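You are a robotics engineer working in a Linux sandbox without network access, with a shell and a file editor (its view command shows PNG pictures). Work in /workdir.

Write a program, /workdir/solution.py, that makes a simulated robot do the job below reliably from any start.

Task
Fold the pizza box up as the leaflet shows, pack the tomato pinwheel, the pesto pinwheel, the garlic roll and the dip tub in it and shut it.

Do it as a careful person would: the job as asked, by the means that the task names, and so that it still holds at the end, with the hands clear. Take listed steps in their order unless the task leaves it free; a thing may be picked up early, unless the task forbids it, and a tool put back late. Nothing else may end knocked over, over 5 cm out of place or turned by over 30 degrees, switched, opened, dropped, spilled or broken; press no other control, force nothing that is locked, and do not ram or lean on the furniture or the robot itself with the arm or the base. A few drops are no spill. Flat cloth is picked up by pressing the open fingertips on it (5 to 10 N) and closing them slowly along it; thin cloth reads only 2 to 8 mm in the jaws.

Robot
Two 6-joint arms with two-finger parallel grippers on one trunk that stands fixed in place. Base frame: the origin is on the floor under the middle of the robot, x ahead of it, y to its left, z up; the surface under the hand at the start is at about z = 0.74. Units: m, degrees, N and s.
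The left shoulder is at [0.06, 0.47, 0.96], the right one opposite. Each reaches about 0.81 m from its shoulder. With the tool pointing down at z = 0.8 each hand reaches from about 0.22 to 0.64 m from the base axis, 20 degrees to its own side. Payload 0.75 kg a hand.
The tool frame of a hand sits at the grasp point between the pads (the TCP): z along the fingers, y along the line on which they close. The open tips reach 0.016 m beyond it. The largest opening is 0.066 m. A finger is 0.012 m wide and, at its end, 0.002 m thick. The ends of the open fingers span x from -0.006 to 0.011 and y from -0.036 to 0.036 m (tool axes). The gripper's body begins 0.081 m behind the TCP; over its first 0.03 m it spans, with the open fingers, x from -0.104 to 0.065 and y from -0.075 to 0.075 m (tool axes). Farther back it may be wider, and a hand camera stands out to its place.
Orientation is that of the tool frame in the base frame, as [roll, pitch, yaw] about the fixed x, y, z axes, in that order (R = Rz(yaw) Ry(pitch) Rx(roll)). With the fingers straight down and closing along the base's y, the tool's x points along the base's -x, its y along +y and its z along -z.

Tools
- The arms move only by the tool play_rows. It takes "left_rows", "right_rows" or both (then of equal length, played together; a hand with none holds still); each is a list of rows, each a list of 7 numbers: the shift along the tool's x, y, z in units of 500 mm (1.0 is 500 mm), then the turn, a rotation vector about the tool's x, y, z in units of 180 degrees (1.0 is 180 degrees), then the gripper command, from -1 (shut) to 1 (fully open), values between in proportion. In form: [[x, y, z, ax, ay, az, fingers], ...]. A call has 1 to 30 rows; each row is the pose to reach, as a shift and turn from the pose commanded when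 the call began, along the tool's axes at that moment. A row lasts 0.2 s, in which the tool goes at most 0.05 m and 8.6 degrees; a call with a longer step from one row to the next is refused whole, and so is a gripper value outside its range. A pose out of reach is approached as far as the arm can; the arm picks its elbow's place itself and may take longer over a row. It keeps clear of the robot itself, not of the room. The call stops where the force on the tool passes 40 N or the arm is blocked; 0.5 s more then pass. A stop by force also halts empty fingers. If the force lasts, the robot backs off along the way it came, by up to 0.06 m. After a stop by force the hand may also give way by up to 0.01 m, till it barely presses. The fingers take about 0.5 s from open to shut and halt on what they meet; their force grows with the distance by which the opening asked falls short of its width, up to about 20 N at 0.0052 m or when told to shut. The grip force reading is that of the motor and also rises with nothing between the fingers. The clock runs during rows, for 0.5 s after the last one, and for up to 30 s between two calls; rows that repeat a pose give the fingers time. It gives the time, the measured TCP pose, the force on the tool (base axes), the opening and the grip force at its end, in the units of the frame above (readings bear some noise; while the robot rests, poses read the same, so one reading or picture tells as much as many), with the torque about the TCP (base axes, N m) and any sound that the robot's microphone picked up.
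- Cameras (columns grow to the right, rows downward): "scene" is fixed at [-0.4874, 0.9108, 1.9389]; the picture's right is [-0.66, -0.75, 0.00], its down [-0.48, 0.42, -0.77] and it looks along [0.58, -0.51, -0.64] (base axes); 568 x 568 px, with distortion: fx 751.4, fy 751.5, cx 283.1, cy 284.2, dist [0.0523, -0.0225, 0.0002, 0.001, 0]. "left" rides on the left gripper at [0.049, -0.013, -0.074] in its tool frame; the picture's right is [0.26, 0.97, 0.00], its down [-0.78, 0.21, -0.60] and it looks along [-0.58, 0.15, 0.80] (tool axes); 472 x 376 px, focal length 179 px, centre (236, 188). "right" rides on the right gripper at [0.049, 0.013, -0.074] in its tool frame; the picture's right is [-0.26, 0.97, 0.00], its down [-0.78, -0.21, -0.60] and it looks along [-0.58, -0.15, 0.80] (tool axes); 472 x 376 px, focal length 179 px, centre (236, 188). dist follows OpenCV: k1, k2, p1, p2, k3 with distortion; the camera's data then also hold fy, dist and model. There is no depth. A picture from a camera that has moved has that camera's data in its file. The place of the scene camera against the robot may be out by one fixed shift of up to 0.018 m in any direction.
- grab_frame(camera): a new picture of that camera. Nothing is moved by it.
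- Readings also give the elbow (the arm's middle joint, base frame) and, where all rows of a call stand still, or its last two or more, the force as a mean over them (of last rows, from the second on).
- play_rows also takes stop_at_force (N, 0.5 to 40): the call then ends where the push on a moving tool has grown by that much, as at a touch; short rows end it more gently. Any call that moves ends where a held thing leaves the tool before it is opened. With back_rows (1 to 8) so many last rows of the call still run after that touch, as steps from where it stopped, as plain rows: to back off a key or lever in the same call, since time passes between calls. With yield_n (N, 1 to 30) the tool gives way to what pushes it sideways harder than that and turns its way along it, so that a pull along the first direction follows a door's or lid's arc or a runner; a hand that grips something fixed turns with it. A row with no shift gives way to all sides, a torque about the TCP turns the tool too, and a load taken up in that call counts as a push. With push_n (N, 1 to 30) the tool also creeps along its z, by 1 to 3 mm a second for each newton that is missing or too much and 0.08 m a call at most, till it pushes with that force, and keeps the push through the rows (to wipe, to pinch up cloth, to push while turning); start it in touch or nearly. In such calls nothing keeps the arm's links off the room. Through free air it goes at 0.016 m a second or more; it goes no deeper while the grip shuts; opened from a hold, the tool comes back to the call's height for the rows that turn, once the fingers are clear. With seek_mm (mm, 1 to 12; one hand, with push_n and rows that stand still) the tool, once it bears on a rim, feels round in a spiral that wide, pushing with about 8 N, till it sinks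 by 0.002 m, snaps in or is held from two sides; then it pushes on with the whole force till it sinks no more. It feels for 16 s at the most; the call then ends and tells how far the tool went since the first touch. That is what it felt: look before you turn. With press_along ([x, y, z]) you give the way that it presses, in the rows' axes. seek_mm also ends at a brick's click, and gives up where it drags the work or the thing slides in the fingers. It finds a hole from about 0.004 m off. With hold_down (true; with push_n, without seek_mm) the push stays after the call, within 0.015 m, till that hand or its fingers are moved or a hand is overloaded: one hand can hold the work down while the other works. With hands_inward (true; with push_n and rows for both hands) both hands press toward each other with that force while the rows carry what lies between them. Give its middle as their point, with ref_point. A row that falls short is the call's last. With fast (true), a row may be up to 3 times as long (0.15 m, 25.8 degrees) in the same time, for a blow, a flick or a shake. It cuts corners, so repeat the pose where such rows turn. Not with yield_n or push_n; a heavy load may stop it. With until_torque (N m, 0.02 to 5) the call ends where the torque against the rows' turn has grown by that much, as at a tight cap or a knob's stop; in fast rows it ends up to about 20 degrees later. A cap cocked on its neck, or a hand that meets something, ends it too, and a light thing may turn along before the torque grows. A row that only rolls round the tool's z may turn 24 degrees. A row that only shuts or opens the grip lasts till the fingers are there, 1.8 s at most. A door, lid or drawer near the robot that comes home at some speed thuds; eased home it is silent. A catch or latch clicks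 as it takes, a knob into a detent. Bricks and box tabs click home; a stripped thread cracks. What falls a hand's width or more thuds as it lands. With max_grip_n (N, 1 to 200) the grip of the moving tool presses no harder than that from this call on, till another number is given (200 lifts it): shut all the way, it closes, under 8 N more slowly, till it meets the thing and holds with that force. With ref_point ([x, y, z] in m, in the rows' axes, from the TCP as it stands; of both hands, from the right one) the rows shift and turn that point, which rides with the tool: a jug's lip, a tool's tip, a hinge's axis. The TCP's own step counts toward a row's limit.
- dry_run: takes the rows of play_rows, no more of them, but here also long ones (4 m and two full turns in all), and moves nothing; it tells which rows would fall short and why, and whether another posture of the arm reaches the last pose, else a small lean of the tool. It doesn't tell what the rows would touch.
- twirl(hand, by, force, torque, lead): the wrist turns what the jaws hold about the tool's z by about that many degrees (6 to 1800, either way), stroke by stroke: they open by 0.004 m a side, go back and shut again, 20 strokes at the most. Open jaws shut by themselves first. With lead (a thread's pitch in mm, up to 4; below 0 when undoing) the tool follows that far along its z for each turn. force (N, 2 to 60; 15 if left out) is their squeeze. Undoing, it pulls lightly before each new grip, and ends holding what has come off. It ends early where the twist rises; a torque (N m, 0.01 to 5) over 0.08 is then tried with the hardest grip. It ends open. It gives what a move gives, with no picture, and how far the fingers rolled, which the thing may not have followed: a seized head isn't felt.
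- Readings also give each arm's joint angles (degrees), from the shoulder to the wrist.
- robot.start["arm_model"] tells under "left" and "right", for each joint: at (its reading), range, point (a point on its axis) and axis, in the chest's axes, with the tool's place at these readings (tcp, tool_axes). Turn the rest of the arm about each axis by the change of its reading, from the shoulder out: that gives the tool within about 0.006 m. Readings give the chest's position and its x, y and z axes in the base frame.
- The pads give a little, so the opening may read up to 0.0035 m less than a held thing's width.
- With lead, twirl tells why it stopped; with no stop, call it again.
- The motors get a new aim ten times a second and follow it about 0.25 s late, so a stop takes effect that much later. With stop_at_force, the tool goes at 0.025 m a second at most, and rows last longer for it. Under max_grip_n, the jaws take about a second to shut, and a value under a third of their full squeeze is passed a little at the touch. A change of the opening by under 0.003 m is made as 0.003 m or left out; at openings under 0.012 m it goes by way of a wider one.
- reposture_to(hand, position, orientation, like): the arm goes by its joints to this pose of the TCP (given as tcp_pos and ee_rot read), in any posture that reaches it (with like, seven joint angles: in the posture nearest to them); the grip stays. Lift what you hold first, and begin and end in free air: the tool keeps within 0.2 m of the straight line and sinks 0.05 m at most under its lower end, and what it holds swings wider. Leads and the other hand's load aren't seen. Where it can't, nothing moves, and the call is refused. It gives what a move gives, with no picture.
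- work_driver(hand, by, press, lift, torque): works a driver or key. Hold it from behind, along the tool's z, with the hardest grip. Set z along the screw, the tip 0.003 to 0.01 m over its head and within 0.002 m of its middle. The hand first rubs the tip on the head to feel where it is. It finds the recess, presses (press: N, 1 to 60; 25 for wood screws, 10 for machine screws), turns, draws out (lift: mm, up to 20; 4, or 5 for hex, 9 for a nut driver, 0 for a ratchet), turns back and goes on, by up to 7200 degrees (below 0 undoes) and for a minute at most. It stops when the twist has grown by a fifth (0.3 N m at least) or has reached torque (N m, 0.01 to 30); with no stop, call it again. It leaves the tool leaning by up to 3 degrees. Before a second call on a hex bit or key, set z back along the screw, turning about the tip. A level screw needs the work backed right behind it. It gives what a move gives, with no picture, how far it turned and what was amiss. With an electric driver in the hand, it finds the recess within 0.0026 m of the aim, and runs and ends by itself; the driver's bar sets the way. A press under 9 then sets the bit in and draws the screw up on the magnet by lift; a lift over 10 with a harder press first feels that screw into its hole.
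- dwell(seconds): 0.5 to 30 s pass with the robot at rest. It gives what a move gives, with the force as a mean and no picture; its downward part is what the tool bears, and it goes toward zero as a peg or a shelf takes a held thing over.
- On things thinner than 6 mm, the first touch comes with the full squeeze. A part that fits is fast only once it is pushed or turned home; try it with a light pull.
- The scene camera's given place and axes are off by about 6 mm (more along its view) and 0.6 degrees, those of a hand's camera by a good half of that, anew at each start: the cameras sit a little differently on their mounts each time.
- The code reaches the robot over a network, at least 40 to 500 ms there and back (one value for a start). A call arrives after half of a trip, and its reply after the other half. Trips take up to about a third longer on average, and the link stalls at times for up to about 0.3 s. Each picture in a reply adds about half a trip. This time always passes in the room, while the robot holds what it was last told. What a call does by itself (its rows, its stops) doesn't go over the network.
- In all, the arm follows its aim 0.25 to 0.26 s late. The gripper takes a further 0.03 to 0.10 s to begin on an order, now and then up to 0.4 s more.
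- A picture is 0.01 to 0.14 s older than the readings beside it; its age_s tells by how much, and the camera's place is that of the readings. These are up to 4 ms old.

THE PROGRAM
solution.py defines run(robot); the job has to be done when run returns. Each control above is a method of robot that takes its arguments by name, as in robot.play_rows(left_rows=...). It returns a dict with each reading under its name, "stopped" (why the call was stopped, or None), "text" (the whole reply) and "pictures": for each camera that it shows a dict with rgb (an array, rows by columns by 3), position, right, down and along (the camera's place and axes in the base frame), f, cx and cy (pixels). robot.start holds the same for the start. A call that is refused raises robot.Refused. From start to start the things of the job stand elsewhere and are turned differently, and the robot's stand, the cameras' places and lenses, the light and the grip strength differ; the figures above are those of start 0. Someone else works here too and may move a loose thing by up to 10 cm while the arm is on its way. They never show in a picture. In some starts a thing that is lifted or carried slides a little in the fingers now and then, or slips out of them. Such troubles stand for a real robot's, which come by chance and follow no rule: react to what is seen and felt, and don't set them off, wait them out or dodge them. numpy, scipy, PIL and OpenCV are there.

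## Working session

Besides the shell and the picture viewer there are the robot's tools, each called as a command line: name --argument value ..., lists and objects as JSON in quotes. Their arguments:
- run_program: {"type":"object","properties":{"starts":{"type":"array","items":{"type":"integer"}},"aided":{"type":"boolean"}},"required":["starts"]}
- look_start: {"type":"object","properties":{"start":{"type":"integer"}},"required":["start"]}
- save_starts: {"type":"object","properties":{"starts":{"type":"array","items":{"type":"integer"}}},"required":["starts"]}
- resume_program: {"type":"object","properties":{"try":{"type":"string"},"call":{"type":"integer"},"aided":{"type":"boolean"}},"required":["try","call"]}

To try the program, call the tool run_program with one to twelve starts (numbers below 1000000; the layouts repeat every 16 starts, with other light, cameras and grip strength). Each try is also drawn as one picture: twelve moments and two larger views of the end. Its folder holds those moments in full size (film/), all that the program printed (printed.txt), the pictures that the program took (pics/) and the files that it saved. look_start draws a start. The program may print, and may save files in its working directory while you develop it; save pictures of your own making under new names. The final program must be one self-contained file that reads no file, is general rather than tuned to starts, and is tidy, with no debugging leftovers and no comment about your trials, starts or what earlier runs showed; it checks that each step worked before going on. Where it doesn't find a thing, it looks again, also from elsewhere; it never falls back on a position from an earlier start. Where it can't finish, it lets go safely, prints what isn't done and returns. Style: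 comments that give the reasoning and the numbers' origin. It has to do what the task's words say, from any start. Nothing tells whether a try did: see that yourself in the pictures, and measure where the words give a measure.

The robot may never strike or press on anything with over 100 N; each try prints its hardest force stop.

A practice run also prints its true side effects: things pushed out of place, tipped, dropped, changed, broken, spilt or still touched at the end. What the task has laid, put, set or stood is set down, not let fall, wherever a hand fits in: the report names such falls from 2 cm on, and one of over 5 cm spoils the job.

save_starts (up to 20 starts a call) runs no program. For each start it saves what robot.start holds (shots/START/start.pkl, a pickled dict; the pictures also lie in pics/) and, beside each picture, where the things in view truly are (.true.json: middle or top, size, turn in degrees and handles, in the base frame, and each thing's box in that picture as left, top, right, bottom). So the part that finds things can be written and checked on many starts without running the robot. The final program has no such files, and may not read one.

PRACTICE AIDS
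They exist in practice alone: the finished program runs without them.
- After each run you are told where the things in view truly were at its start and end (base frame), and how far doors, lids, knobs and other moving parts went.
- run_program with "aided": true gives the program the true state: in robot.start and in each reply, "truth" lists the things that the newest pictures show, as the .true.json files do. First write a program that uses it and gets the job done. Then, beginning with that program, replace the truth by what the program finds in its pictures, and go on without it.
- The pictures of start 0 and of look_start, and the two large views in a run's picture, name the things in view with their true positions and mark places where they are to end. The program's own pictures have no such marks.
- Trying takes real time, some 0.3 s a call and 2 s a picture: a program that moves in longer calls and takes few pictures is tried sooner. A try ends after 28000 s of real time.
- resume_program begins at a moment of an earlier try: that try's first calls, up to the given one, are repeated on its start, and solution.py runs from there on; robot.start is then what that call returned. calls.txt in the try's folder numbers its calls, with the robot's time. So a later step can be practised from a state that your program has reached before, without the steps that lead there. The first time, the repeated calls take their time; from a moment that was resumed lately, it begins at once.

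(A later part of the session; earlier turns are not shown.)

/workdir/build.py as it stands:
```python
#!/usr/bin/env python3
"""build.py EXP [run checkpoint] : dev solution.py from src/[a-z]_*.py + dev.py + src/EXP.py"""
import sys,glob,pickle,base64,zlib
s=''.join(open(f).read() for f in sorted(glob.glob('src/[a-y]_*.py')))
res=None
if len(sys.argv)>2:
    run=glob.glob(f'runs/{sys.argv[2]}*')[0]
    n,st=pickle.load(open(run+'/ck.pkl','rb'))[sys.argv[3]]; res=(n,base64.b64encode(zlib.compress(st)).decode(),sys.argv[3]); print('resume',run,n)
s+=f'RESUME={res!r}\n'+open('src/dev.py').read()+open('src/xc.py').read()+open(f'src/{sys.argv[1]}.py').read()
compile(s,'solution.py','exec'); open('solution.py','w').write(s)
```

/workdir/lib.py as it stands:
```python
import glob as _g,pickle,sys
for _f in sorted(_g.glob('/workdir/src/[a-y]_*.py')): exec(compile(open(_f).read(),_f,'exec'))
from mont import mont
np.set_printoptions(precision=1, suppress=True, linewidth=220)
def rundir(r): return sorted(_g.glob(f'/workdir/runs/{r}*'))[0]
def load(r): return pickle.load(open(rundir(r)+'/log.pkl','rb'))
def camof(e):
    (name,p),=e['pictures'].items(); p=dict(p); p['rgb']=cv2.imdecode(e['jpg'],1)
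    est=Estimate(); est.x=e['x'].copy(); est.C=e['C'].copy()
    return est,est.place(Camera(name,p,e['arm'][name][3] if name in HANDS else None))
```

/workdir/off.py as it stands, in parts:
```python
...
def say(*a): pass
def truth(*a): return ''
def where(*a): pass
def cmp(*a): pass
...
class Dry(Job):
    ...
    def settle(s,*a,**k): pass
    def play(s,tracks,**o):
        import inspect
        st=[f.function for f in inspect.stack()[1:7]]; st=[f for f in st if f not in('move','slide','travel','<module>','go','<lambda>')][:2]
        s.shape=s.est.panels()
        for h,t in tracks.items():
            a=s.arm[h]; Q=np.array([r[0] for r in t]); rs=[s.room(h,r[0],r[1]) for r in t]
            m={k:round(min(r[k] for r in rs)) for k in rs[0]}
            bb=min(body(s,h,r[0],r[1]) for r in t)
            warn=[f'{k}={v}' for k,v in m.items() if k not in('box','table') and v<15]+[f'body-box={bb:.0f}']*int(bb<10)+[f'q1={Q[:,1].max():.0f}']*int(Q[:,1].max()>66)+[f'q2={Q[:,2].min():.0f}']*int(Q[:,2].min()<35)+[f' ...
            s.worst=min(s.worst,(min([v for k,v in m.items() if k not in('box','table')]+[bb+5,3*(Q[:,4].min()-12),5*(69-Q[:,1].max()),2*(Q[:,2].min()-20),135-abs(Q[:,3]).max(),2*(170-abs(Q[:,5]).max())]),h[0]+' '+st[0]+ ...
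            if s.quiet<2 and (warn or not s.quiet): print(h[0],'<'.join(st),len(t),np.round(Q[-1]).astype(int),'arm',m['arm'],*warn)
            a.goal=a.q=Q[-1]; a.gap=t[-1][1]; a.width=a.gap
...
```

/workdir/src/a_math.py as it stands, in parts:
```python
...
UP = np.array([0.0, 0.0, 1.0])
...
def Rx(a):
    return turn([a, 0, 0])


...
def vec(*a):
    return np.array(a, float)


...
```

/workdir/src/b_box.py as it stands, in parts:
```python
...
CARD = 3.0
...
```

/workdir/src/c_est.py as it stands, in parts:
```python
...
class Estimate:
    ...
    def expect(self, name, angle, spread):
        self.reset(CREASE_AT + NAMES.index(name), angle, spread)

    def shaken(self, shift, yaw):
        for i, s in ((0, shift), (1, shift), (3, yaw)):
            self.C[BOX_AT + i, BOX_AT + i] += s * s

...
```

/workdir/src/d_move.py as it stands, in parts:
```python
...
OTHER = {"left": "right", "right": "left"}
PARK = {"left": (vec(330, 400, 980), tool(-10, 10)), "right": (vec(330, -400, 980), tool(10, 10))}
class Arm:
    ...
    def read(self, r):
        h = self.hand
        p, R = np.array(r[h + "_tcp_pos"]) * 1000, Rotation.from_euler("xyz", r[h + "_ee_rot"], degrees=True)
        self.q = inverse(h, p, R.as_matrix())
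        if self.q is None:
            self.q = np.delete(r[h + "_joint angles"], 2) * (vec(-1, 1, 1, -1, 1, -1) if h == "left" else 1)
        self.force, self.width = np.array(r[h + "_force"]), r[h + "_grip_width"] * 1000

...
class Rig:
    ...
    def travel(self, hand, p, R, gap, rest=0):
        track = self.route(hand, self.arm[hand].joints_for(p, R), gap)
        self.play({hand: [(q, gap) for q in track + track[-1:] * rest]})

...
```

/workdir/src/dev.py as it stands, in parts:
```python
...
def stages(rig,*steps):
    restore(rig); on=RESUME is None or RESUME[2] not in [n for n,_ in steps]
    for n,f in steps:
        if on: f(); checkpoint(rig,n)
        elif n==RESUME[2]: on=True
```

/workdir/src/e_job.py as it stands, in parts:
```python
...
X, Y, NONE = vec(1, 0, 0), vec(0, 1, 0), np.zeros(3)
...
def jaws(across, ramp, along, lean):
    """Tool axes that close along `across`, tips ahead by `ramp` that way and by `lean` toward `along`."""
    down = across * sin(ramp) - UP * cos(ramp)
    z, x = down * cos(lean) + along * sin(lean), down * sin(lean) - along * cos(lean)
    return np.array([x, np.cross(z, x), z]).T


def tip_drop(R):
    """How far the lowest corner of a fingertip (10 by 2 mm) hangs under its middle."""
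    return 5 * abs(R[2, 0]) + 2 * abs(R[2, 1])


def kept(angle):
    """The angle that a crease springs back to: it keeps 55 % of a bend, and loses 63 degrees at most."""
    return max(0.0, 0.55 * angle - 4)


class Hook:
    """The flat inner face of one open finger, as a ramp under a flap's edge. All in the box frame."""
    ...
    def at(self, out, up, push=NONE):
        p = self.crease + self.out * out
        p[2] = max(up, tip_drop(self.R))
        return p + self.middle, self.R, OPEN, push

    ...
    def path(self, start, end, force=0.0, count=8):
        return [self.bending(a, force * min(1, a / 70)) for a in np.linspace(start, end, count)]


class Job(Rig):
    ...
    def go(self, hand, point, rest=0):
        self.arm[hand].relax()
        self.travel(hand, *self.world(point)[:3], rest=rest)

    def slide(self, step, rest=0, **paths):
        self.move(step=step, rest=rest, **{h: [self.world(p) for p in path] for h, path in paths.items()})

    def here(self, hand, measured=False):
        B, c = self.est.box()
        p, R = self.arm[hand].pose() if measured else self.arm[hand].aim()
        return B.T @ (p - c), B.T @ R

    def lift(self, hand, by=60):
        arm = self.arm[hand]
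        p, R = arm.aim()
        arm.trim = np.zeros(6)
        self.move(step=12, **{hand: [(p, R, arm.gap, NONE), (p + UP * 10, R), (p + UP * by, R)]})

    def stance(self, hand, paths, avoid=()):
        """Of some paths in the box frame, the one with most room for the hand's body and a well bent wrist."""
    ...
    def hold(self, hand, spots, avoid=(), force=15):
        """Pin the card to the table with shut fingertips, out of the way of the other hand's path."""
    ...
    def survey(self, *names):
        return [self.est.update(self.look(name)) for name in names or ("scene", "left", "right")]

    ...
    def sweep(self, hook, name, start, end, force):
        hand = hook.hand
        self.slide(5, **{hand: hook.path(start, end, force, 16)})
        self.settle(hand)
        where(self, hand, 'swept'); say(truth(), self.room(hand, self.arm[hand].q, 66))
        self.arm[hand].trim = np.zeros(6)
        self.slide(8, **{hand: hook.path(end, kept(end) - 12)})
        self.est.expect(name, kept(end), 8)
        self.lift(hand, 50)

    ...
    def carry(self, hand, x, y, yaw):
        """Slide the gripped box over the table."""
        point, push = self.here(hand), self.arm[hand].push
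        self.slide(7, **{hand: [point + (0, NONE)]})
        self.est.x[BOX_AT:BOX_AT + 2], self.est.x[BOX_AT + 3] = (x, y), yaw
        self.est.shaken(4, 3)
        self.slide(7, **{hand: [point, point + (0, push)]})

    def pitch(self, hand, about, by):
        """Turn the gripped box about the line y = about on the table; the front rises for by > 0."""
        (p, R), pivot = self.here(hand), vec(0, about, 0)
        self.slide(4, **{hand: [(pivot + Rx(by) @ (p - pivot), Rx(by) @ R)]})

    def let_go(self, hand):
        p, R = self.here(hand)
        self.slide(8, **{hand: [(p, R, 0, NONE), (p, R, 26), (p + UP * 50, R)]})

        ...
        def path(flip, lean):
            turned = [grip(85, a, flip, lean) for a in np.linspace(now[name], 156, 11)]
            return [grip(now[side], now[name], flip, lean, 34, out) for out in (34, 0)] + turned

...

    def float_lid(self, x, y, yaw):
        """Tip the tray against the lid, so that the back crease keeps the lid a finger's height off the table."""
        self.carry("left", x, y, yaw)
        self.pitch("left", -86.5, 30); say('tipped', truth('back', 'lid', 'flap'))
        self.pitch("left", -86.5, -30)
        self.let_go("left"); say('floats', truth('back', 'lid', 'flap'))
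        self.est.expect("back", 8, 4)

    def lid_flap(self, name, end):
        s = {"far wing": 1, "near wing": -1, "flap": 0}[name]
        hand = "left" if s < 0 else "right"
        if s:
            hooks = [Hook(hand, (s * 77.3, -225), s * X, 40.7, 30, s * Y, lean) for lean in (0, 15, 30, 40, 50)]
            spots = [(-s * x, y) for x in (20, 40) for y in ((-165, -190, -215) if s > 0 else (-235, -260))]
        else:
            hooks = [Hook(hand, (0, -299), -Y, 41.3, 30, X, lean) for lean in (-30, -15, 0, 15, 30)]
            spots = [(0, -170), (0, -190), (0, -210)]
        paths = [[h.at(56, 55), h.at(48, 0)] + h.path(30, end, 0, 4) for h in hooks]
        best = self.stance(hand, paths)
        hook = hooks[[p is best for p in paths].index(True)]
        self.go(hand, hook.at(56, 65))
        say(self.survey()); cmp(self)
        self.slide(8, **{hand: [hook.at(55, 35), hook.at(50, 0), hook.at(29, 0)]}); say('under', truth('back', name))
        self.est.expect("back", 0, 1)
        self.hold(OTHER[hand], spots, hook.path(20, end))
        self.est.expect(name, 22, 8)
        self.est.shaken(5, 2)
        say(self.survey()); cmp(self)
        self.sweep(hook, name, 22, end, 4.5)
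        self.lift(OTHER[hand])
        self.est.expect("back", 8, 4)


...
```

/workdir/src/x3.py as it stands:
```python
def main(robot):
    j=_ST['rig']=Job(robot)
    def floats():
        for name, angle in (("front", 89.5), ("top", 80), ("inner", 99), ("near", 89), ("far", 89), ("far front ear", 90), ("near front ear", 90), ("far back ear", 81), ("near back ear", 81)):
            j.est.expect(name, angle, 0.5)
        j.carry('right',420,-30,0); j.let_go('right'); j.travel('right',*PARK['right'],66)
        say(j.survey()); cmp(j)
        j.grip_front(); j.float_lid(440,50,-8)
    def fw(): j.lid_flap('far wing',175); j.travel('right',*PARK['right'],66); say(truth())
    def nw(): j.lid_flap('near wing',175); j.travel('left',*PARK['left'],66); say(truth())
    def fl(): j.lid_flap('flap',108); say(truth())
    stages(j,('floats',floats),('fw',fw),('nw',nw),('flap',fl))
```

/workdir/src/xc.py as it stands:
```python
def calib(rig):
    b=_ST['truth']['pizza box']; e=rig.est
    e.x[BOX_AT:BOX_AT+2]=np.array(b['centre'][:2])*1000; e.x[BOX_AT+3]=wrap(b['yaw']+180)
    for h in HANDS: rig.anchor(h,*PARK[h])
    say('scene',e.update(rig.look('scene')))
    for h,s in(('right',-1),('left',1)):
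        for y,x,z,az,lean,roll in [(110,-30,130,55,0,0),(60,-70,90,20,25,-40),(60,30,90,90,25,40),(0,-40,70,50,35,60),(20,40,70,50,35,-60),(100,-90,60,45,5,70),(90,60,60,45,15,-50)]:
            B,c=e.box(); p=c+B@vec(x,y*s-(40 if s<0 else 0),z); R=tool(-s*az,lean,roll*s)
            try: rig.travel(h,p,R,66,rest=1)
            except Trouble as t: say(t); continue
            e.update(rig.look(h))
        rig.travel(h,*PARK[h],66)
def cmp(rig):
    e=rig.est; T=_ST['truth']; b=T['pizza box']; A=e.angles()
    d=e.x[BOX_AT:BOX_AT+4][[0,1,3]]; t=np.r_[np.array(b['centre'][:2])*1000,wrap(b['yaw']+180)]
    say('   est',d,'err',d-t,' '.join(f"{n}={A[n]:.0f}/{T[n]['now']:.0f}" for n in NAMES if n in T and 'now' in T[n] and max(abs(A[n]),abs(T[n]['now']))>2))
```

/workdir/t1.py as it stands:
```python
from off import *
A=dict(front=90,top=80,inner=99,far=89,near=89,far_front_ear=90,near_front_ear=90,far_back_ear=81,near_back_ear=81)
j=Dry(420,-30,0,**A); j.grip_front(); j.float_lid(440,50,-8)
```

```bash
cd /workdir; cat $(ls -d runs/* | tail -1)/log.txt
```

```text
[180] [(127, 151), (59, 62), (136, 137)]
[180]    est [423.1 -28.5  -0.7] err [ 2.1 -0.5 -0.7] front=89/90 top=80/80 inner=99/98 far=89/90 far back ear=81/80 near=89/89 near front ear=90/90 near back ear=81/81
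[182] gripped left tip [-1.8 83.2 29.1] off [-1.8  0.2 -2.9] F [-1.   0.8  5.6] w 8.5 rows 12
[185] tipped back=14 lid=-0(old) flap=0 box [437.  32. 791.] -8.0 tilt 27
[187] floats back=-0 lid=-0(old) flap=0(old) box [438.  52. 742.] -8.0 tilt 0
[187] == checkpoint floats call 187 t 404.2
[187] stance right [ 104.7 -225.    71.5] [-43.3  50.  -75. ] [234.4  28.  213.2  13.3 355.4   2.  163.4  55.9  77.3  83.  180.1]
[191] [(166, 178), (36, 38), (85, 103)]
[191]    est [440.1  50.9  -8.2] err [ 2.1 -1.1 -0.2] front=89/90 top=80/79 inner=99/100 far=89/90 far back ear=81/79 near=89/89 near front ear=90/90 near back ear=81/81
[192] under back=-0 far wing=-0 box [434.  54. 741.] -10.0 tilt 0
[192] stance left [ -40.  -165.     6.1] [ 57.9 -24.6 -77.7] [ 69.9  33.   70.9 247.3 197.2  29.4  69.7  53.5  83.6  88.8 281. ]
[197] [(97, 157), (36, 58), (53, 89)]
[197]    est [436.2  53.6 -10.7] err [ 2.2 -0.4  0.3] front=89/90 top=80/79 inner=99/100 far=89/90 far back ear=81/79 far wing=8/0 near=89/89 near front ear=90/90 near back ear=81/81
[200] swept right tip [  21.5 -225.1   23.3] off [ 0.2 -0.2  1.4] F [-4.9 -9.8 20.3] w 63.5 rows 2
[200] front=90(old) top=79(old) inner=100 far=90 far back ear=79 near=89 near front ear=90(old) near back ear=81 box [435.  53. 742.] -12.0 tilt 0 {'table': 3, 'stand': 195, 'leaflet': 114, 'food': 348, 'box': 1, 'arm': 56}
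[204] front=90(old) top=79 inner=100 far=90 far back ear=79 near=89 near front ear=90(old) near back ear=81 box [436.  52. 742.] -12.0 tilt 0
[204] == checkpoint fw call 204 t 439.1
[204] stance left [-104.7 -225.    71.5] [ 43.3 -50.  -75. ] [176.7  31.5  10.1 222.7 193.9  13.5  16.6  37.4  65.9 103.5 270.4]
[208] [(54, 116), (74, 122), (52, 100)]
[208]    est [436.2  53.5 -10.9] err [0.2 1.5 1.1] front=89/90 top=80/79 inner=99/100 far=89/90 far back ear=81/79 far wing=96/0 near=89/89 near front ear=90/90 near back ear=81/81
[209] under back=-0 near wing=0 box [441.  53. 741.] -9.0 tilt 0
[209] stance right [  20.  -260.     3.5] [  5.3  25.3 -96.6] [ 22.9  43.6 166.1 139.2 356.7  35.7  45.5 192.4 183.4 109.3 257. ]
[214] [(56, 79), (67, 101), (28, 73)]
[214]    est [444.1  54.   -8.9] err [2.1 0.  0.1] front=89/90 top=80/79 inner=99/100 far=89/90 far back ear=81/79 far wing=96/0 near=89/89 near front ear=90/90 near back ear=81/81
[218] swept left tip [ -18.1 -224.1   22.6] off [3.1 0.9 0.7] F [ 4.8 -2.1 11.8] w 65.0 rows 2
[218] front=90(old) top=79(old) inner=100 far=90 far back ear=79 near=89 near front ear=90(old) near back ear=81 box [441.  51. 742.] -8.0 tilt 0 {'table': 3, 'stand': 100, 'leaflet': 210, 'food': 191, 'box': 0, 'arm': 12}
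[222] front=90(old) top=79 inner=100(old) far=90 far back ear=79 near=89 near front ear=90(old) near back ear=81 box [442.  51. 741.] -8.0 tilt 0
[222] == checkpoint nw call 222 t 473.7
[222] stance right [   0.  -326.4   71.5] [  0.   50.  -86.6] [547.6  30.8 150.1 136.8 376.5  21.   56.1 215.7 195.7  66.5 280.3]
[226] [(77, 98), (0, 6), (64, 112)]
[226]    est [444.4  53.8  -8.9] err [ 2.4  2.8 -0.9] front=89/90 top=80/79 inner=99/100 far=89/90 far back ear=81/79 far wing=96/0 near=89/89 near front ear=90/90 near back ear=81/81 near wing=92/0
[227] under back=-0 flap=-0 box [444.  64. 741.] -8.0 tilt 0
[227] stance left [   0.  -190.     6.1] [ 39.9 -48.7 -77.7] [ 42.4  38.3 130.7 186.3 173.8   9.4  44.   30.3  64.1 129.2 325.3]
[232] [(9, 59), (10, 42), (18, 77)]
[232]    est [443.4  56.2  -7.8] err [ -0.6 -11.8   0.2] front=89/90 top=80/79 inner=99/100 flap=16/0 far=89/90 far back ear=81/79 far wing=96/0 near=89/89 near front ear=90/90 near back ear=81/81 near wing=92/0
[236] swept right tip [   2. -264.   44.] off [ 2.  -0.9 -1.3] F [2.3 0.8 1.2] w 65.9 rows 2
[236] front=90(old) top=79(old) inner=100 far=90 far back ear=79 near=89 near front ear=90(old) near back ear=81 box [443.  69. 742.] -8.0 tilt 0 {'table': 25, 'stand': 168, 'leaflet': 126, 'food': 358, 'box': 22, 'arm': 38}
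[239] front=90(old) top=79(old) inner=100 far=90 far back ear=79 near=89 near front ear=90(old) near back ear=81 box [444.  68. 741.] -8.0 tilt 0
[239] == checkpoint flap call 239 t 503.3
```

```bash
cd /workdir; python3 - <<'E'
s=open('src/e_job.py').read()
s=s.replace('''    def pitch(self, hand, about, by):''','''    def pitch(self, hand, about, by, push=NONE):''')
s=s.replace('''        self.slide(4, **{hand: [(pivot + Rx(by) @ (p - pivot), Rx(by) @ R)]})''','''        self.slide(4, **{hand: [(pivot + Rx(a) @ (p - pivot), Rx(a) @ R, 0, push) for a in np.linspace(0, by, 2 + int(abs(by) / 7))[1:]]})''')
s=s.replace('''        self.pitch("left", -86.5, 30); say('tipped', truth('back', 'lid', 'flap'))
        self.pitch("left", -86.5, -30)
''','''        self.pitch("left", -86.5, 38, -4 * UP); say('tipped', truth('back', 'lid', 'flap')); where(self, 'left')
        self.pitch("left", -86.5, -38)
''')
open('src/e_job.py','w').write(s)
s=open('src/x3.py').read()
s=s.replace("stages(j,('floats',floats),('fw',fw),('nw',nw),('flap',fl))","stages(j,('floats',floats),('fw',fw))")
open('src/x3.py','w').write(s)
E
OMP_NUM_THREADS=1 python3 t1.py; ./build.py x3 027 locked
```

```text
l grip_front 20 [-57  39  80  27  50 -73] arm 329
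l grip_front 12 [-57  43  81  30  46 -76] arm 331
l carry<float_lid 2 [-57  43  81  30  46 -76] arm 343
l carry<float_lid 15 [-47  35  97  30  32 -63] arm 343
l pitch<float_lid 31 [-61  55  47  42  92 -48] arm 265
l pitch<float_lid 31 [-47  35  97  30  32 -63] arm 266
l let_go<float_lid 10 [-47  30  96  26  38 -57] arm 411
resume runs/027_start13 173
```

resume_program --try "027_start13" --call 173 --aided true

```text
start 13: the program ran to its end; ended at 446 s after 34 calls; force stops 0; side effects: none; picture: runs/030_start13/film.png
truly, at the start (base frame, m): pizza box middle [0.416, -0.017, 0.741], turned -172.0 degrees; tomato pinwheel middle [0.354, 0.251, 0.764], turned -53.0 degrees; pizza box inside top [0.416, -0.019, 0.743], turned -172.0 degrees; pesto pinwheel middle [0.406, 0.321, 0.764], turned 77.0 degrees; garlic roll middle [0.473, 0.264, 0.767], turned -83.0 degrees; dip tub middle [0.523, 0.335, 0.767], turned -83.0 degrees; serving board middle [0.437, 0.293, 0.746], turned -83.0 degrees; pizza box right side middle [0.31, -0.032, 0.741], turned to 0.0 degrees (shut 90.0, open 0.0); pizza box right front ear middle [0.294, 0.079, 0.741], turned to -0.0 degrees (shut 90.0, open 0.0); pizza box right back ear middle [0.327, -0.142, 0.741], turned to 0.0 degrees (shut 90.0, open 0.0); pizza box front wall middle [0.399, 0.094, 0.741], turned to -0.0 degrees (shut 90.0, open 0.0); pizza box back wall middle [0.432, -0.127, 0.741], turned to -0.0 degrees (shut 90.0, open 0.0); pizza box wall top middle [0.395, 0.122, 0.741], turned to -0.0 degrees (shut 90.0, open 0.0); pizza box inner wall middle [0.391, 0.149, 0.741], turned to 0.0 degrees (shut 90.0, open 0.0); pizza box right lid wing middle [0.353, -0.25, 0.741], turned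 to 0.0 degrees (shut 90.0, open 0.0); pizza box left side middle [0.521, -0.001, 0.741], turned to 0.0 degrees (shut 90.0, open 0.0)
truly, at the end (base frame, m): pizza box middle [0.44, 0.05, 0.741], turned 167.0 degrees; tomato pinwheel middle [0.354, 0.251, 0.764], turned -53.0 degrees; pizza box inside top [0.44, 0.049, 0.743], turned 167.0 degrees; pesto pinwheel middle [0.406, 0.321, 0.764], turned 77.0 degrees; garlic roll middle [0.473, 0.264, 0.767], turned -83.0 degrees; dip tub middle [0.523, 0.335, 0.767], turned -83.0 degrees; pizza box lid middle [0.391, -0.162, 0.75], turned to -0.9 degrees (shut 90.0, open 0.0); pizza box right back ear middle [0.367, -0.023, 0.767], turned to 81.0 degrees (shut 90.0, open 0.0); pizza box back wall middle [0.415, -0.059, 0.743], turned to 4.4 degrees (shut 90.0, open 0.0); pizza box right lid wing middle [0.297, -0.144, 0.751], turned to 1.3 degrees (shut 90.0, open 0.0); pizza box left back ear middle [0.473, -0.048, 0.767], turned to 79.3 degrees (shut 90.0, open 0.0); pizza box left lid wing middle [0.463, -0.181, 0.77], turned to 98.7 degrees (shut 90.0, open 0.0); pizza box lid flap middle [0.369, -0.261, 0.757], turned to 0.6 degrees (shut 90.0, open 0.0); pizza box right side middle [0.36, 0.069, 0.767], turned to 88.8 degrees (shut 90.0, open 0.0); pizza box left side middle [0.52, 0.032, 0.767], turned to 88.8 degrees (shut 90.0, open 0.0); pizza box wall top middle [0.459, 0.132, 0.792], turned to 77.1 degrees (shut 90.0, open 0.0)
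truly, parts that move: pizza box right side turns from 90 (shut) to 0 (open) degrees: 0 at the start, 0 to 88.9 on the way, 88.8 at the end; pizza box right front ear turns from 90 (shut) to 0 (open) degrees: -0 at the start, -0 to 89.7 on the way, 89.6 at the end; pizza box right back ear turns from 90 (shut) to 0 (open) degrees: 0 at the start, 0 to 81.3 on the way, 81 at the end; pizza box front wall turns from 90 (shut) to 0 (open) degrees: -0 at the start, -0 to 90.5 on the way, 89.6 at the end; pizza box back wall turns from 90 (shut) to 0 (open) degrees: -0 at the start, -0.6 to 24.7 on the way, 4.4 at the end; pizza box wall top turns from 90 (shut) to 0 (open) degrees: -0 at the start, -0 to 81.7 on the way, 77.1 at the end; pizza box inner wall turns from 90 (shut) to 0 (open) degrees: 0 at the start, 0 to 103.2 on the way, 101.9 at the end; pizza box right lid wing turns from 90 (shut) to 0 (open) degrees: 0 at the start, 0 to 1.3 on the way, 1.3 at the end
```

```bash
cd /workdir; cat $(ls -d runs/* | tail -1)/log.txt
```

```text
[180] [(127, 151), (59, 62), (136, 137)]
[180]    est [423.9 -28.3  -0.8] err [ 2.9 -0.3 -0.8] front=89/90 top=80/80 inner=99/98 far=89/90 far back ear=81/80 near=89/89 near front ear=90/90 near back ear=81/81
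[182] gripped left tip [-1.4 82.5 29.4] off [-1.4 -0.5 -2.6] F [-0.1  1.   5.3] w 8.5 rows 12
[186] tipped back=25 lid=9 flap=0(old) box [436.  24. 797.] -8.0 tilt 33
[186]  left tip [  0.3  27.6 125.3] off [ 0.3  0.3 -4.2] F [-7.4 11.2  3.1] w 8.6 rows 1
[189] floats back=5 lid=9(old) flap=1 box [437.  52. 741.] -8.0 tilt 0
[189] == checkpoint floats call 189 t 408.9
[189] stance right [ 104.7 -225.    71.5] [-43.3  50.  -75. ] [234.4  28.  213.2  13.3 355.4   2.  163.4  55.9  77.3  83.  180.1]
[193] [(166, 178), (33, 38), (81, 101)]
[193]    est [439.9  51.2  -8.4] err [ 2.9 -0.8 -0.4] front=89/90 top=80/77 inner=99/102 back=4/5 far=89/89 far back ear=81/79 near=89/89 near front ear=90/90 near back ear=81/81
[194] under back=5 far wing=0 box [436.  54. 742.] -10.0 tilt 0
[194] stance left [ -40.  -165.     6.1] [ 58.  -24.5 -77.7] [ 69.8  33.1  70.3 247.9 197.3  29.5  69.4  54.2  84.2  88.6 280.6]
[199] [(111, 157), (63, 69), (65, 77)]
[199]    est [437.2  54.  -10.2] err [ 2.2 -1.  -0.2] front=89/90 top=80/77 inner=99/102 back=0/4 far=89/89 far back ear=81/79 far wing=9/9 near=89/89 near front ear=90/90 near back ear=81/81
[203] swept right tip [  23.4 -225.1   25.9] off [ 2.1 -0.1  4. ] F [ -1.5 -12.5  31.6] w 62.8 rows 2
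[203] front=90(old) top=77(old) inner=102 back=4 flap=1 far=89 far back ear=79 far wing=172 near=89 near front ear=90(old) near back ear=81 near wing=1 box [439.  51. 748.] -13.0 tilt 4 {'table': 6, 'stand': 200, 'leaflet': 110, 'food': 348, 'box': 3, 'arm': 59}
[207] front=90(old) top=77 inner=102 back=4 lid=-1 flap=1 far=89 far back ear=79 far wing=99 near=89 near front ear=90(old) near back ear=81 near wing=1 box [440.  50. 741.] -13.0 tilt 0
[207] == checkpoint fw call 207 t 445.6
```

```bash
cd /workdir; python3 - <<'E'
s=open('src/e_job.py').read()
a=s.index('    def float_lid'); b=s.index('    def lid_flap')
s=s[:a]+'''    def float_lid(self, x, y, yaw):
        """Tip the tray against the lid, so that the back crease keeps the lid a finger's height off the table."""
        self.carry("left", x, y, yaw)
        R = jaws(X, 0, Y, 35)
        p = vec(0, -128, CARD + tip_drop(R))
        self.go("right", (p + UP * 20, R, 0))
        self.slide(6, right=[(p, R), (p, R, 0, -UP * 10)])
        self.pitch("left", -86.5, 35); say('tipped', truth('back', 'lid', 'flap')); where(self, 'left')
        self.pitch("left", -86.5, -30)
        self.lift("right", 70)
        self.pitch("left", -86.5, -5)
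        self.let_go("left"); say('floats', truth('back', 'lid', 'flap'))
        self.est.expect("back", 8, 4)

'''+s[b:]
s=s.replace('''        self.est.expect("back", 0, 1)
        self.hold(OTHER[hand], spots, hook.path(20, end))
        self.est.expect(name, 22, 8)
        self.est.shaken(5, 2)
        say(self.survey()); cmp(self)
        self.sweep(hook, name, 22, end, 4.5)
        self.lift(OTHER[hand])
''','''        self.hold(OTHER[hand], spots, hook.path(20, end)); say('held', truth('back', name))
        self.sweep(hook, name, 22, end, 4.5)
        self.lift(OTHER[hand])
        self.est.shaken(5, 2)
''')
s=s.replace('''        self.settle(hand)
        where(self, hand, 'swept')''','''        if end < 150: self.settle(hand)
        where(self, hand, 'swept')''')
open('src/e_job.py','w').write(s)
s=open('src/x3.py').read()
s=s.replace("stages(j,('floats',floats),('fw',fw))","stages(j,('floats',floats),('fw',fw),('nw',nw),('flap',fl))").replace(",175)",",172)").replace("'flap',108","'flap',175")
open('src/x3.py','w').write(s)
E
OMP_NUM_THREADS=1 python3 t1.py; ./build.py x3 027 locked
```

```text
l grip_front 20 [-57  39  80  27  50 -73] arm 329
l grip_front 12 [-57  43  81  30  46 -76] arm 331
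l carry<float_lid 2 [-57  43  81  30  46 -76] arm 343
l carry<float_lid 15 [-47  35  97  30  32 -63] arm 343
r float_lid 20 [ 38  38  98  56  29 -90] arm 117
r float_lid 7 [ 38  41  98  60  27 -94] arm 111
l pitch<float_lid 31 [-60  51  54  41  87 -50] arm 20
l pitch<float_lid 26 [-49  36  93  32  40 -63] arm 20
r lift<float_lid 7 [ 38  32  98  47  33 -80] arm 98
l pitch<float_lid 5 [-47  35  97  30  32 -63] arm 125
l let_go<float_lid 10 [-47  30  96  26  38 -57] arm 117
resume runs/027_start13 173
```

resume_program --try "027_start13" --call 173 --aided true

```text
start 13: the program ran to its end; ended at 508 s after 55 calls; force stops 0; side effects: none; picture: runs/031_start13/film.png
truly, at the start (base frame, m): pizza box middle [0.416, -0.017, 0.741], turned -172.0 degrees; tomato pinwheel middle [0.354, 0.251, 0.764], turned -53.0 degrees; pizza box inside top [0.416, -0.019, 0.743], turned -172.0 degrees; pesto pinwheel middle [0.406, 0.321, 0.764], turned 77.0 degrees; garlic roll middle [0.473, 0.264, 0.767], turned -83.0 degrees; dip tub middle [0.523, 0.335, 0.767], turned -83.0 degrees; serving board middle [0.437, 0.293, 0.746], turned -83.0 degrees; pizza box right side middle [0.31, -0.032, 0.741], turned to 0.0 degrees (shut 90.0, open 0.0); pizza box right front ear middle [0.294, 0.079, 0.741], turned to -0.0 degrees (shut 90.0, open 0.0); pizza box right back ear middle [0.327, -0.142, 0.741], turned to 0.0 degrees (shut 90.0, open 0.0); pizza box front wall middle [0.399, 0.094, 0.741], turned to -0.0 degrees (shut 90.0, open 0.0); pizza box back wall middle [0.432, -0.127, 0.741], turned to -0.0 degrees (shut 90.0, open 0.0); pizza box wall top middle [0.395, 0.122, 0.741], turned to -0.0 degrees (shut 90.0, open 0.0); pizza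 box inner wall middle [0.391, 0.149, 0.741], turned to 0.0 degrees (shut 90.0, open 0.0); pizza box right lid wing middle [0.353, -0.25, 0.741], turned to 0.0 degrees (shut 90.0, open 0.0); pizza box left side middle [0.521, -0.001, 0.741], turned to 0.0 degrees (shut 90.0, open 0.0)
truly, at the end (base frame, m): pizza box middle [0.443, 0.053, 0.741], turned 169.0 degrees; tomato pinwheel middle [0.354, 0.251, 0.764], turned -53.0 degrees; pizza box inside top [0.442, 0.051, 0.743], turned 169.0 degrees; pesto pinwheel middle [0.406, 0.321, 0.764], turned 77.0 degrees; garlic roll middle [0.473, 0.264, 0.767], turned -83.0 degrees; dip tub middle [0.523, 0.335, 0.767], turned -83.0 degrees; pizza box lid flap middle [0.385, -0.239, 0.779], turned to 91.4 degrees (shut 90.0, open 0.0); pizza box lid middle [0.401, -0.161, 0.752], turned to -0.8 degrees (shut 90.0, open 0.0); pizza box back wall middle [0.421, -0.057, 0.744], turned to 5.2 degrees (shut 90.0, open 0.0); pizza box right lid wing middle [0.321, -0.147, 0.771], turned to 78.0 degrees (shut 90.0, open 0.0); pizza box right back ear middle [0.372, -0.023, 0.767], turned to 81.0 degrees (shut 90.0, open 0.0); pizza box left back ear middle [0.479, -0.045, 0.767], turned to 79.3 degrees (shut 90.0, open 0.0); pizza box left lid wing middle [0.486, -0.18, 0.769], turned to 58.3 degrees (shut 90.0, open 0.0); pizza box right side middle [0.362, 0.068, 0.767], turned to 88.7 degrees (shut 90.0, open 0.0); pizza box left side middle [0.523, 0.037, 0.767], turned to 88.7 degrees (shut 90.0, open 0.0); pizza box wall top middle [0.459, 0.135, 0.792], turned to 79.3 degrees (shut 90.0, open 0.0)
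truly, parts that move: pizza box right side turns from 90 (shut) to 0 (open) degrees: 0 at the start, 0 to 88.8 on the way, 88.7 at the end; pizza box right front ear turns from 90 (shut) to 0 (open) degrees: -0 at the start, -0 to 89.7 on the way, 89.6 at the end; pizza box right back ear turns from 90 (shut) to 0 (open) degrees: 0 at the start, 0 to 81.3 on the way, 81 at the end; pizza box front wall turns from 90 (shut) to 0 (open) degrees: -0 at the start, -0 to 90.5 on the way, 89.5 at the end; pizza box back wall turns from 90 (shut) to 0 (open) degrees: -0 at the start, -1.4 to 25.3 on the way, 5.2 at the end; pizza box wall top turns from 90 (shut) to 0 (open) degrees: -0 at the start, -0 to 81.1 on the way, 79.3 at the end; pizza box inner wall turns from 90 (shut) to 0 (open) degrees: 0 at the start, 0 to 100.8 on the way, 99.7 at the end; pizza box right lid wing turns from 90 (shut) to 0 (open) degrees: 0 at the start, 0 to 152.2 on the way, 78 at the end
```

```bash
cd /workdir; cat $(ls -d runs/* | tail -1)/log.txt
```

```text
[180] [(127, 150), (59, 62), (136, 137)]
[180]    est [423.2 -28.2  -1. ] err [ 2.2 -0.2  0. ] front=89/90 top=80/80 inner=99/98 far=89/90 far back ear=81/80 near=89/89 near front ear=90/90 near back ear=81/81
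[182] gripped left tip [-2.4 84.1 27.7] off [-2.4  1.1 -4.3] F [-2.8  4.3  2.4] w 8.5 rows 12
[188] tipped back=25 lid=9 flap=0(old) box [439.  37. 798.] -8.0 tilt 34
[188]  left tip [  1.9  40.  125.9] off [1.9 6.  2.5] F [-12.4  16.3   4.1] w 8.5 rows 1
[192] floats back=6 lid=-1 flap=0(old) box [439.  52. 741.] -8.0 tilt 0
[192] == checkpoint floats call 192 t 417.4
[192] stance right [ 104.7 -225.    71.5] [-43.3  50.  -75. ] [234.4  28.  213.5  13.3 355.9   3.4 163.8  55.9  77.3  83.1 180.3]
[196] [(166, 178), (34, 36), (82, 99)]
[196]    est [441.3  51.5  -7.9] err [ 2.3 -0.5  0.1] front=89/90 top=80/79 inner=99/100 back=5/6 far=89/89 far back ear=81/79 near=89/89 near front ear=90/90 near back ear=81/81
[197] under back=6 far wing=0 box [438.  54. 741.] -9.0 tilt 0
[197] stance left [ -40.  -165.     6.1] [ 57.9 -24.7 -77.7] [ 70.2  33.   72.9 245.4 196.7  24.7  70.1  52.7  82.9  88.9 281.5]
[199] held back=5 far wing=10 box [437.  55. 750.] -10.0 tilt 5
[200] swept right tip [  34.8 -225.3   30.1] off [13.3 -0.3  6.8] F [12.   1.1 10.6] w 66.1 rows 21
[200] front=90(old) top=79 inner=100 back=5 far=89 far back ear=79 far wing=114 near=89 near front ear=90(old) near back ear=81 near wing=2 box [440.  53. 749.] -11.0 tilt 5 {'table': 12, 'stand': 223, 'leaflet': 86, 'food': 354, 'box': -3, 'arm': 75}
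[204] front=90(old) top=79 inner=100 back=5 lid=-1 far=89 far back ear=79 far wing=58 near=89 near front ear=90(old) near back ear=81 near wing=2 box [444.  50. 741.] -13.0 tilt 0
[204] == checkpoint fw call 204 t 447.6
[204] stance left [-104.7 -225.    71.5] [ 43.3 -50.  -75. ] [167.1  31.8  22.5 208.7 194.3  14.7  27.6  21.2  51.9 103.8 277.3]
[208] [(55, 121), (112, 123), (75, 86)]
[208]    est [445.9  50.2 -13.4] err [ 1.9  0.2 -0.4] front=89/90 top=80/79 inner=99/100 back=5/5 far=89/89 far back ear=81/79 far wing=74/58 near=89/89 near front ear=90/90 near back ear=81/81
[209] under back=6 near wing=1 box [446.  52. 741.] -12.0 tilt 0
[209] stance right [  40.  -260.     3.5] [  5.1  25.4 -96.6] [ 35.7  43.8 184.  127.2 363.7  22.9  49.4 186.4 178.2 110.2 254.8]
[211] held back=5 near wing=10 box [447.  52. 751.] -12.0 tilt 5
[212] swept left tip [ -25.8 -230.4   29.8] off [-4.3 -5.4  6.4] F [-6.9  3.7 11. ] w 65.5 rows 21
[212] front=90(old) top=79(old) inner=100 back=5 far=89 far back ear=79 far wing=58 near=89 near front ear=90(old) near back ear=81 near wing=152 box [444.  50. 749.] -11.0 tilt 5 {'table': 10, 'stand': 82, 'leaflet': 231, 'food': 198, 'box': -5, 'arm': 30}
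[216] front=90(old) top=79 inner=100(old) back=5 lid=-1 far=89 far back ear=79 far wing=58 near=89 near front ear=90(old) near back ear=81 near wing=78 box [444.  51. 741.] -11.0 tilt 0
[216] == checkpoint nw call 216 t 477.8
[216] stance right [   0.  -326.4   71.5] [  0.   50.  -86.6] [533.2  30.9 125.2 152.3 352.7  -1.1  36.8 209.7 200.1  57.1 272.2]
[220] [(102, 135), (0, 0), (109, 130)]
[220]    est [446.6  50.4 -11.3] err [ 2.6 -0.6 -0.3] front=89/90 top=80/79 inner=99/100 back=4/5 far=89/89 far back ear=81/79 far wing=68/58 near=89/89 near front ear=90/90 near back ear=81/81 near wing=91/78
[221] under back=5 flap=0 box [444.  51. 741.] -11.0 tilt 0
[221] stance left [   0.  -170.     6.1] [ 42.4 -46.5 -77.7] [ 45.7  38.5 130.9 188.7 171.1   9.   31.5  49.7  80.2 129.2 325.4]
[223] held back=5 flap=12 box [442.  54. 749.] -11.0 tilt 5
[225] swept right tip [  -0.4 -241.4   24.3] off [-0.4  1.   2.3] F [-7.3 -7.6 15.5] w 65.9 rows 2
[225] front=90(old) top=79(old) inner=100 back=5 flap=172 far=89 far back ear=79 far wing=58 near=89 near front ear=90(old) near back ear=81 near wing=78 box [442.  54. 749.] -11.0 tilt 5 {'table': 5, 'stand': 152, 'leaflet': 138, 'food': 338, 'box': -8, 'arm': 40}
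[228] front=90(old) top=79 inner=100 back=5 lid=-1 flap=91 far=89 far back ear=79 far wing=58 near=89 near front ear=90(old) near back ear=81 near wing=78 box [443.  53. 741.] -11.0 tilt 0
[228] == checkpoint flap call 228 t 507.7
```

```bash
cd /workdir; python3 - <<'E'
s=open('src/e_job.py').read()
a=s.index('    def float_lid'); b=s.index('FX = 42')
s=s[:a]+'''    def float_lid(self, x, y, yaw):
        """Tip the tray against the lid, so that the back crease keeps the lid a finger's height off the table."""
        self.carry("left", x, y, yaw)
        p, R = self.here("left", measured=True)
        pivot = vec(0, -86.5, 0)
        path = [(pivot + Rx(a) @ (p - pivot) + Y * a * 0.8, Rx(a) @ R) for a in np.linspace(0, 43, 7)]
        self.slide(7, left=path); say('tipped', truth('back', 'lid', 'flap')); where(self, 'left')
        self.slide(7, left=path[::-1])
        self.let_go("left"); say('floats', truth('back', 'lid', 'flap'))
        self.est.expect("back", 8, 4)
        self.est.shaken(4, 2)

    def lid_flap(self, name, end):
        s = {"far wing": 1, "near wing": -1, "flap": 0}[name]
        hand = "left" if s < 0 else "right"
        if s:
            y = -220 - 5 * s
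            hooks = [Hook(hand, (s * 77.3, y), s * X, 40.7, 30, s * Y, lean) for lean in (0, 15, 30, 40, 50)]
            spots = [(-s * x, y + s * dy) for x in (20, 40, 55) for dy in (5, 20)]
        else:
            hooks = [Hook(hand, (0, -299), -Y, 41.3, 30, X, lean) for lean in (-30, -15, 0, 15, 30)]
            spots = [(0, -170), (0, -190), (0, -210)]
        paths = [[h.at(56, 55), h.at(48, 0)] + h.path(30, end, 0, 4) for h in hooks]
        best = self.stance(hand, paths)
        hook = hooks[[p is best for p in paths].index(True)]
        self.go(hand, hook.at(56, 65))
        say(self.survey()); cmp(self)
        self.slide(8, **{hand: [hook.at(55, 35), hook.at(50, 0), hook.at(29, 0)]}); say('under', truth('back', name))
        self.hold(OTHER[hand], spots, hook.path(20, end)); say('held', truth('back', name))
        pin = self.here(OTHER[hand])
        for a, b in ((22, 100), (100, 135), (135, end)):
            path = hook.path(a, b, 4.5, 8)
            self.slide(5, **{hand: path, OTHER[hand]: [pin + (0, -15 * UP - 0.7 * p[3] * [1, 1, 0]) for p in path]})
            where(self, hand, 'swept'); where(self, OTHER[hand]); say(truth(name))
            self.settle(hand, most=8, tries=1)
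            where(self, hand, 'settled'); say(truth(name))
        self.arm[hand].trim = np.zeros(6)
        self.slide(8, **{hand: hook.path(end, kept(end) - 12), OTHER[hand]: [pin + (0, -15 * UP)]})
        self.est.expect(name, kept(end), 8)
        self.lift(hand, 50)
        self.lift(OTHER[hand])
        self.est.shaken(5, 2)
        self.est.expect("back", 8, 4)


'''+s[b:]
open('src/e_job.py','w').write(s)
E
cat >> t1.py <<'E'
j.quiet=1
for n in ('far wing','near wing','flap'):
    print(n); j.lid_flap(n,172)
    if n!='flap': j.travel('right' if n=='far wing' else 'left',*PARK['right' if n=='far wing' else 'left'],66)
E
OMP_NUM_THREADS=1 python3 t1.py; ./build.py x3 027 locked
```

```text
l grip_front 20 [-57  39  80  27  50 -73] arm 329
l grip_front 12 [-57  43  81  30  46 -76] arm 331
l carry<float_lid 2 [-57  43  81  30  46 -76] arm 343
l carry<float_lid 15 [-47  35  97  30  32 -63] arm 343
l float_lid 20 [-60  52  52  46  94 -47] arm 275
l float_lid 20 [-47  35  97  30  32 -63] arm 275
l let_go<float_lid 10 [-47  30  96  26  38 -57] arm 411
far wing
r lid_flap 9 [ 21  46  85  45  66 -78] arm 49 body-box=2
r lid_flap 8 [ 20  48  76  42  73 -73] arm 49 body-box=2
resume runs/027_start13 173Traceback (most recent call last):
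  File "/workdir/t1.py", line 7, in <module>
    if n!='flap': j.travel('right' if n=='far wing' else 'left',*PARK['right' if n=='far wing' else 'left'],66)
                  ~~~~~~~~^^^^^^^^^^^^^^^^^^^^^^^^^^^^^^^^^^^^^^^^^^^^^^^^^^^^^^^^^^^^^^^^^^^^^^^^^^^^^^^^^^^^^
  File "/workdir/src/d_move.py", line 212, in travel
    self.play({hand: [(q, gap) for q in track + track[-1:] * rest]})
    ~~~~~~~~~^^^^^^^^^^^^^^^^^^^^^^^^^^^^^^^^^^^^^^^^^^^^^^^^^^^^^^^
  File "/workdir/off.py", line 29, in play
    s.worst=min(s.worst,(min([v for k,v in m.items() if k not in('box','table')]+[bb+5,3*(Q[:,4].min()-12),5*(69-Q[:,1].max()),2*(Q[:,2].min()-20),135-abs(Q[:,3]).max(),2*(170-abs(Q[:,5]).max())]),h[0]+' '+st[0]+' '+' '.join(warn)))
                                                                                                                                                                                                              ~~^^^
IndexError: list index out of range
```

```bash
cd /workdir; sed -i "s/'<module>','go','<lambda>')\]\[:2\]/'go','<lambda>')][:2]/" off.py; OMP_NUM_THREADS=1 python3 t1.py | tail -n +8
```

```text
far wing
r lid_flap<<module> 9 [ 21  46  85  45  66 -78] arm 49 body-box=2
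r lid_flap<<module> 8 [ 20  48  76  42  73 -73] arm 49 body-box=2
near wing
l lid_flap<<module> 12 [-69  56  64  23  20  18] arm 189 q4=19
l lid_flap<<module> 16 [-66  57  57  14  25  30] arm 12 arm=12 q4=20
r lid_flap<<module> 11 [ 32  36 100  16  32  44] arm 12 arm=12
l lid_flap<<module> 9 [-65  60  53  11  26  33] arm 10 arm=10
r lid_flap<<module> 11 [ 32  36 100  16  32  44] arm 10 arm=10
l lid_flap<<module> 9 [-64  63  50  10  26  35] arm 10 arm=10
r lid_flap<<module> 11 [ 32  36 100  16  32  44] arm 14 arm=14
l lid_flap<<module> 8 [-67  56  60  16  24  27] arm 10 arm=10
l lift<lid_flap 6 [-67  51  59  13  29  30] arm 10 arm=10
r lift<lid_flap 7 [32 28 99 13 40 47] arm 10 arm=10
flap
l hold<lid_flap 8 [-59  60  58   0  23   0] arm 91 body-box=2
l lid_flap<<module> 11 [-59  60  58   0  23   0] arm 53 body-box=2
l lid_flap<<module> 11 [-59  60  58   0  23   0] arm 41 body-box=2
r lid_flap<<module> 9 [ 27  29 115  56  30 -13] arm 36 body-box=1
l lid_flap<<module> 11 [-59  60  58   0  23   0] arm 36 body-box=2
r lid_flap<<module> 8 [ 23  24 119  53  32 -14] arm 36 body-box=1
l lid_flap<<module> 3 [-59  60  58   0  23   0] arm 63 body-box=2
l lift<lid_flap 7 [-59  54  59   0  29   0] arm 55 body-box=2
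```

resume_program --try "027_start13" --call 173 --aided true

```text
start 13: the program ran to its end; ended at 488 s after 53 calls; force stops 1, the hardest at 40 N; side effects: none; picture: runs/032_start13/film.png
truly, at the start (base frame, m): pizza box middle [0.416, -0.017, 0.741], turned -172.0 degrees; tomato pinwheel middle [0.354, 0.251, 0.764], turned -53.0 degrees; pizza box inside top [0.416, -0.019, 0.743], turned -172.0 degrees; pesto pinwheel middle [0.406, 0.321, 0.764], turned 77.0 degrees; garlic roll middle [0.473, 0.264, 0.767], turned -83.0 degrees; dip tub middle [0.523, 0.335, 0.767], turned -83.0 degrees; serving board middle [0.437, 0.293, 0.746], turned -83.0 degrees; pizza box right side middle [0.31, -0.032, 0.741], turned to 0.0 degrees (shut 90.0, open 0.0); pizza box right front ear middle [0.294, 0.079, 0.741], turned to -0.0 degrees (shut 90.0, open 0.0); pizza box right back ear middle [0.327, -0.142, 0.741], turned to 0.0 degrees (shut 90.0, open 0.0); pizza box front wall middle [0.399, 0.094, 0.741], turned to -0.0 degrees (shut 90.0, open 0.0); pizza box back wall middle [0.432, -0.127, 0.741], turned to -0.0 degrees (shut 90.0, open 0.0); pizza box wall top middle [0.395, 0.122, 0.741], turned to -0.0 degrees (shut 90.0, open 0.0); pizza box inner wall middle [0.391, 0.149, 0.741], turned to 0.0 degrees (shut 90.0, open 0.0); pizza box right lid wing middle [0.353, -0.25, 0.741], turned to 0.0 degrees (shut 90.0, open 0.0); pizza box left side middle [0.521, -0.001, 0.741], turned to 0.0 degrees (shut 90.0, open 0.0)
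truly, at the end (base frame, m): pizza box middle [0.441, 0.06, 0.741], turned 172.0 degrees; tomato pinwheel middle [0.354, 0.251, 0.764], turned -53.0 degrees; pizza box inside top [0.441, 0.059, 0.743], turned 172.0 degrees; pesto pinwheel middle [0.406, 0.321, 0.764], turned 77.0 degrees; garlic roll middle [0.473, 0.264, 0.767], turned -83.0 degrees; dip tub middle [0.523, 0.335, 0.767], turned -83.0 degrees; pizza box lid flap middle [0.396, -0.256, 0.753], turned to 0.5 degrees (shut 90.0, open 0.0); pizza box lid middle [0.41, -0.156, 0.748], turned to -1.3 degrees (shut 90.0, open 0.0); pizza box left lid wing middle [0.485, -0.169, 0.768], turned to 94.8 degrees (shut 90.0, open 0.0); pizza box right lid wing middle [0.314, -0.145, 0.749], turned to 1.5 degrees (shut 90.0, open 0.0); pizza box back wall middle [0.425, -0.05, 0.743], turned to 3.8 degrees (shut 90.0, open 0.0); pizza box left back ear middle [0.483, -0.035, 0.767], turned to 79.2 degrees (shut 90.0, open 0.0); pizza box right back ear middle [0.375, -0.019, 0.767], turned to 80.9 degrees (shut 90.0, open 0.0); serving board middle [0.437, 0.293, 0.746], turned -83.0 degrees; pizza box left side middle [0.522, 0.049, 0.767], turned to 88.7 degrees (shut 90.0, open 0.0); pizza box right side middle [0.36, 0.072, 0.767], turned to 88.7 degrees (shut 90.0, open 0.0)
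truly, parts that move: pizza box right side turns from 90 (shut) to 0 (open) degrees: 0 at the start, 0 to 88.8 on the way, 88.7 at the end; pizza box right front ear turns from 90 (shut) to 0 (open) degrees: -0 at the start, -0 to 89.7 on the way, 89.6 at the end; pizza box right back ear turns from 90 (shut) to 0 (open) degrees: 0 at the start, 0 to 81.3 on the way, 80.9 at the end; pizza box front wall turns from 90 (shut) to 0 (open) degrees: -0 at the start, -0 to 90.5 on the way, 89.6 at the end; pizza box back wall turns from 90 (shut) to 0 (open) degrees: -0 at the start, -0.3 to 23.9 on the way, 3.8 at the end; pizza box wall top turns from 90 (shut) to 0 (open) degrees: -0 at the start, -0 to 81 on the way, 76.3 at the end; pizza box inner wall turns from 90 (shut) to 0 (open) degrees: 0 at the start, 0 to 103.8 on the way, 102.6 at the end; pizza box right lid wing turns from 90 (shut) to 0 (open) degrees: 0 at the start, 0 to 6.6 on the way, 1.5 at the end
CRASH
```

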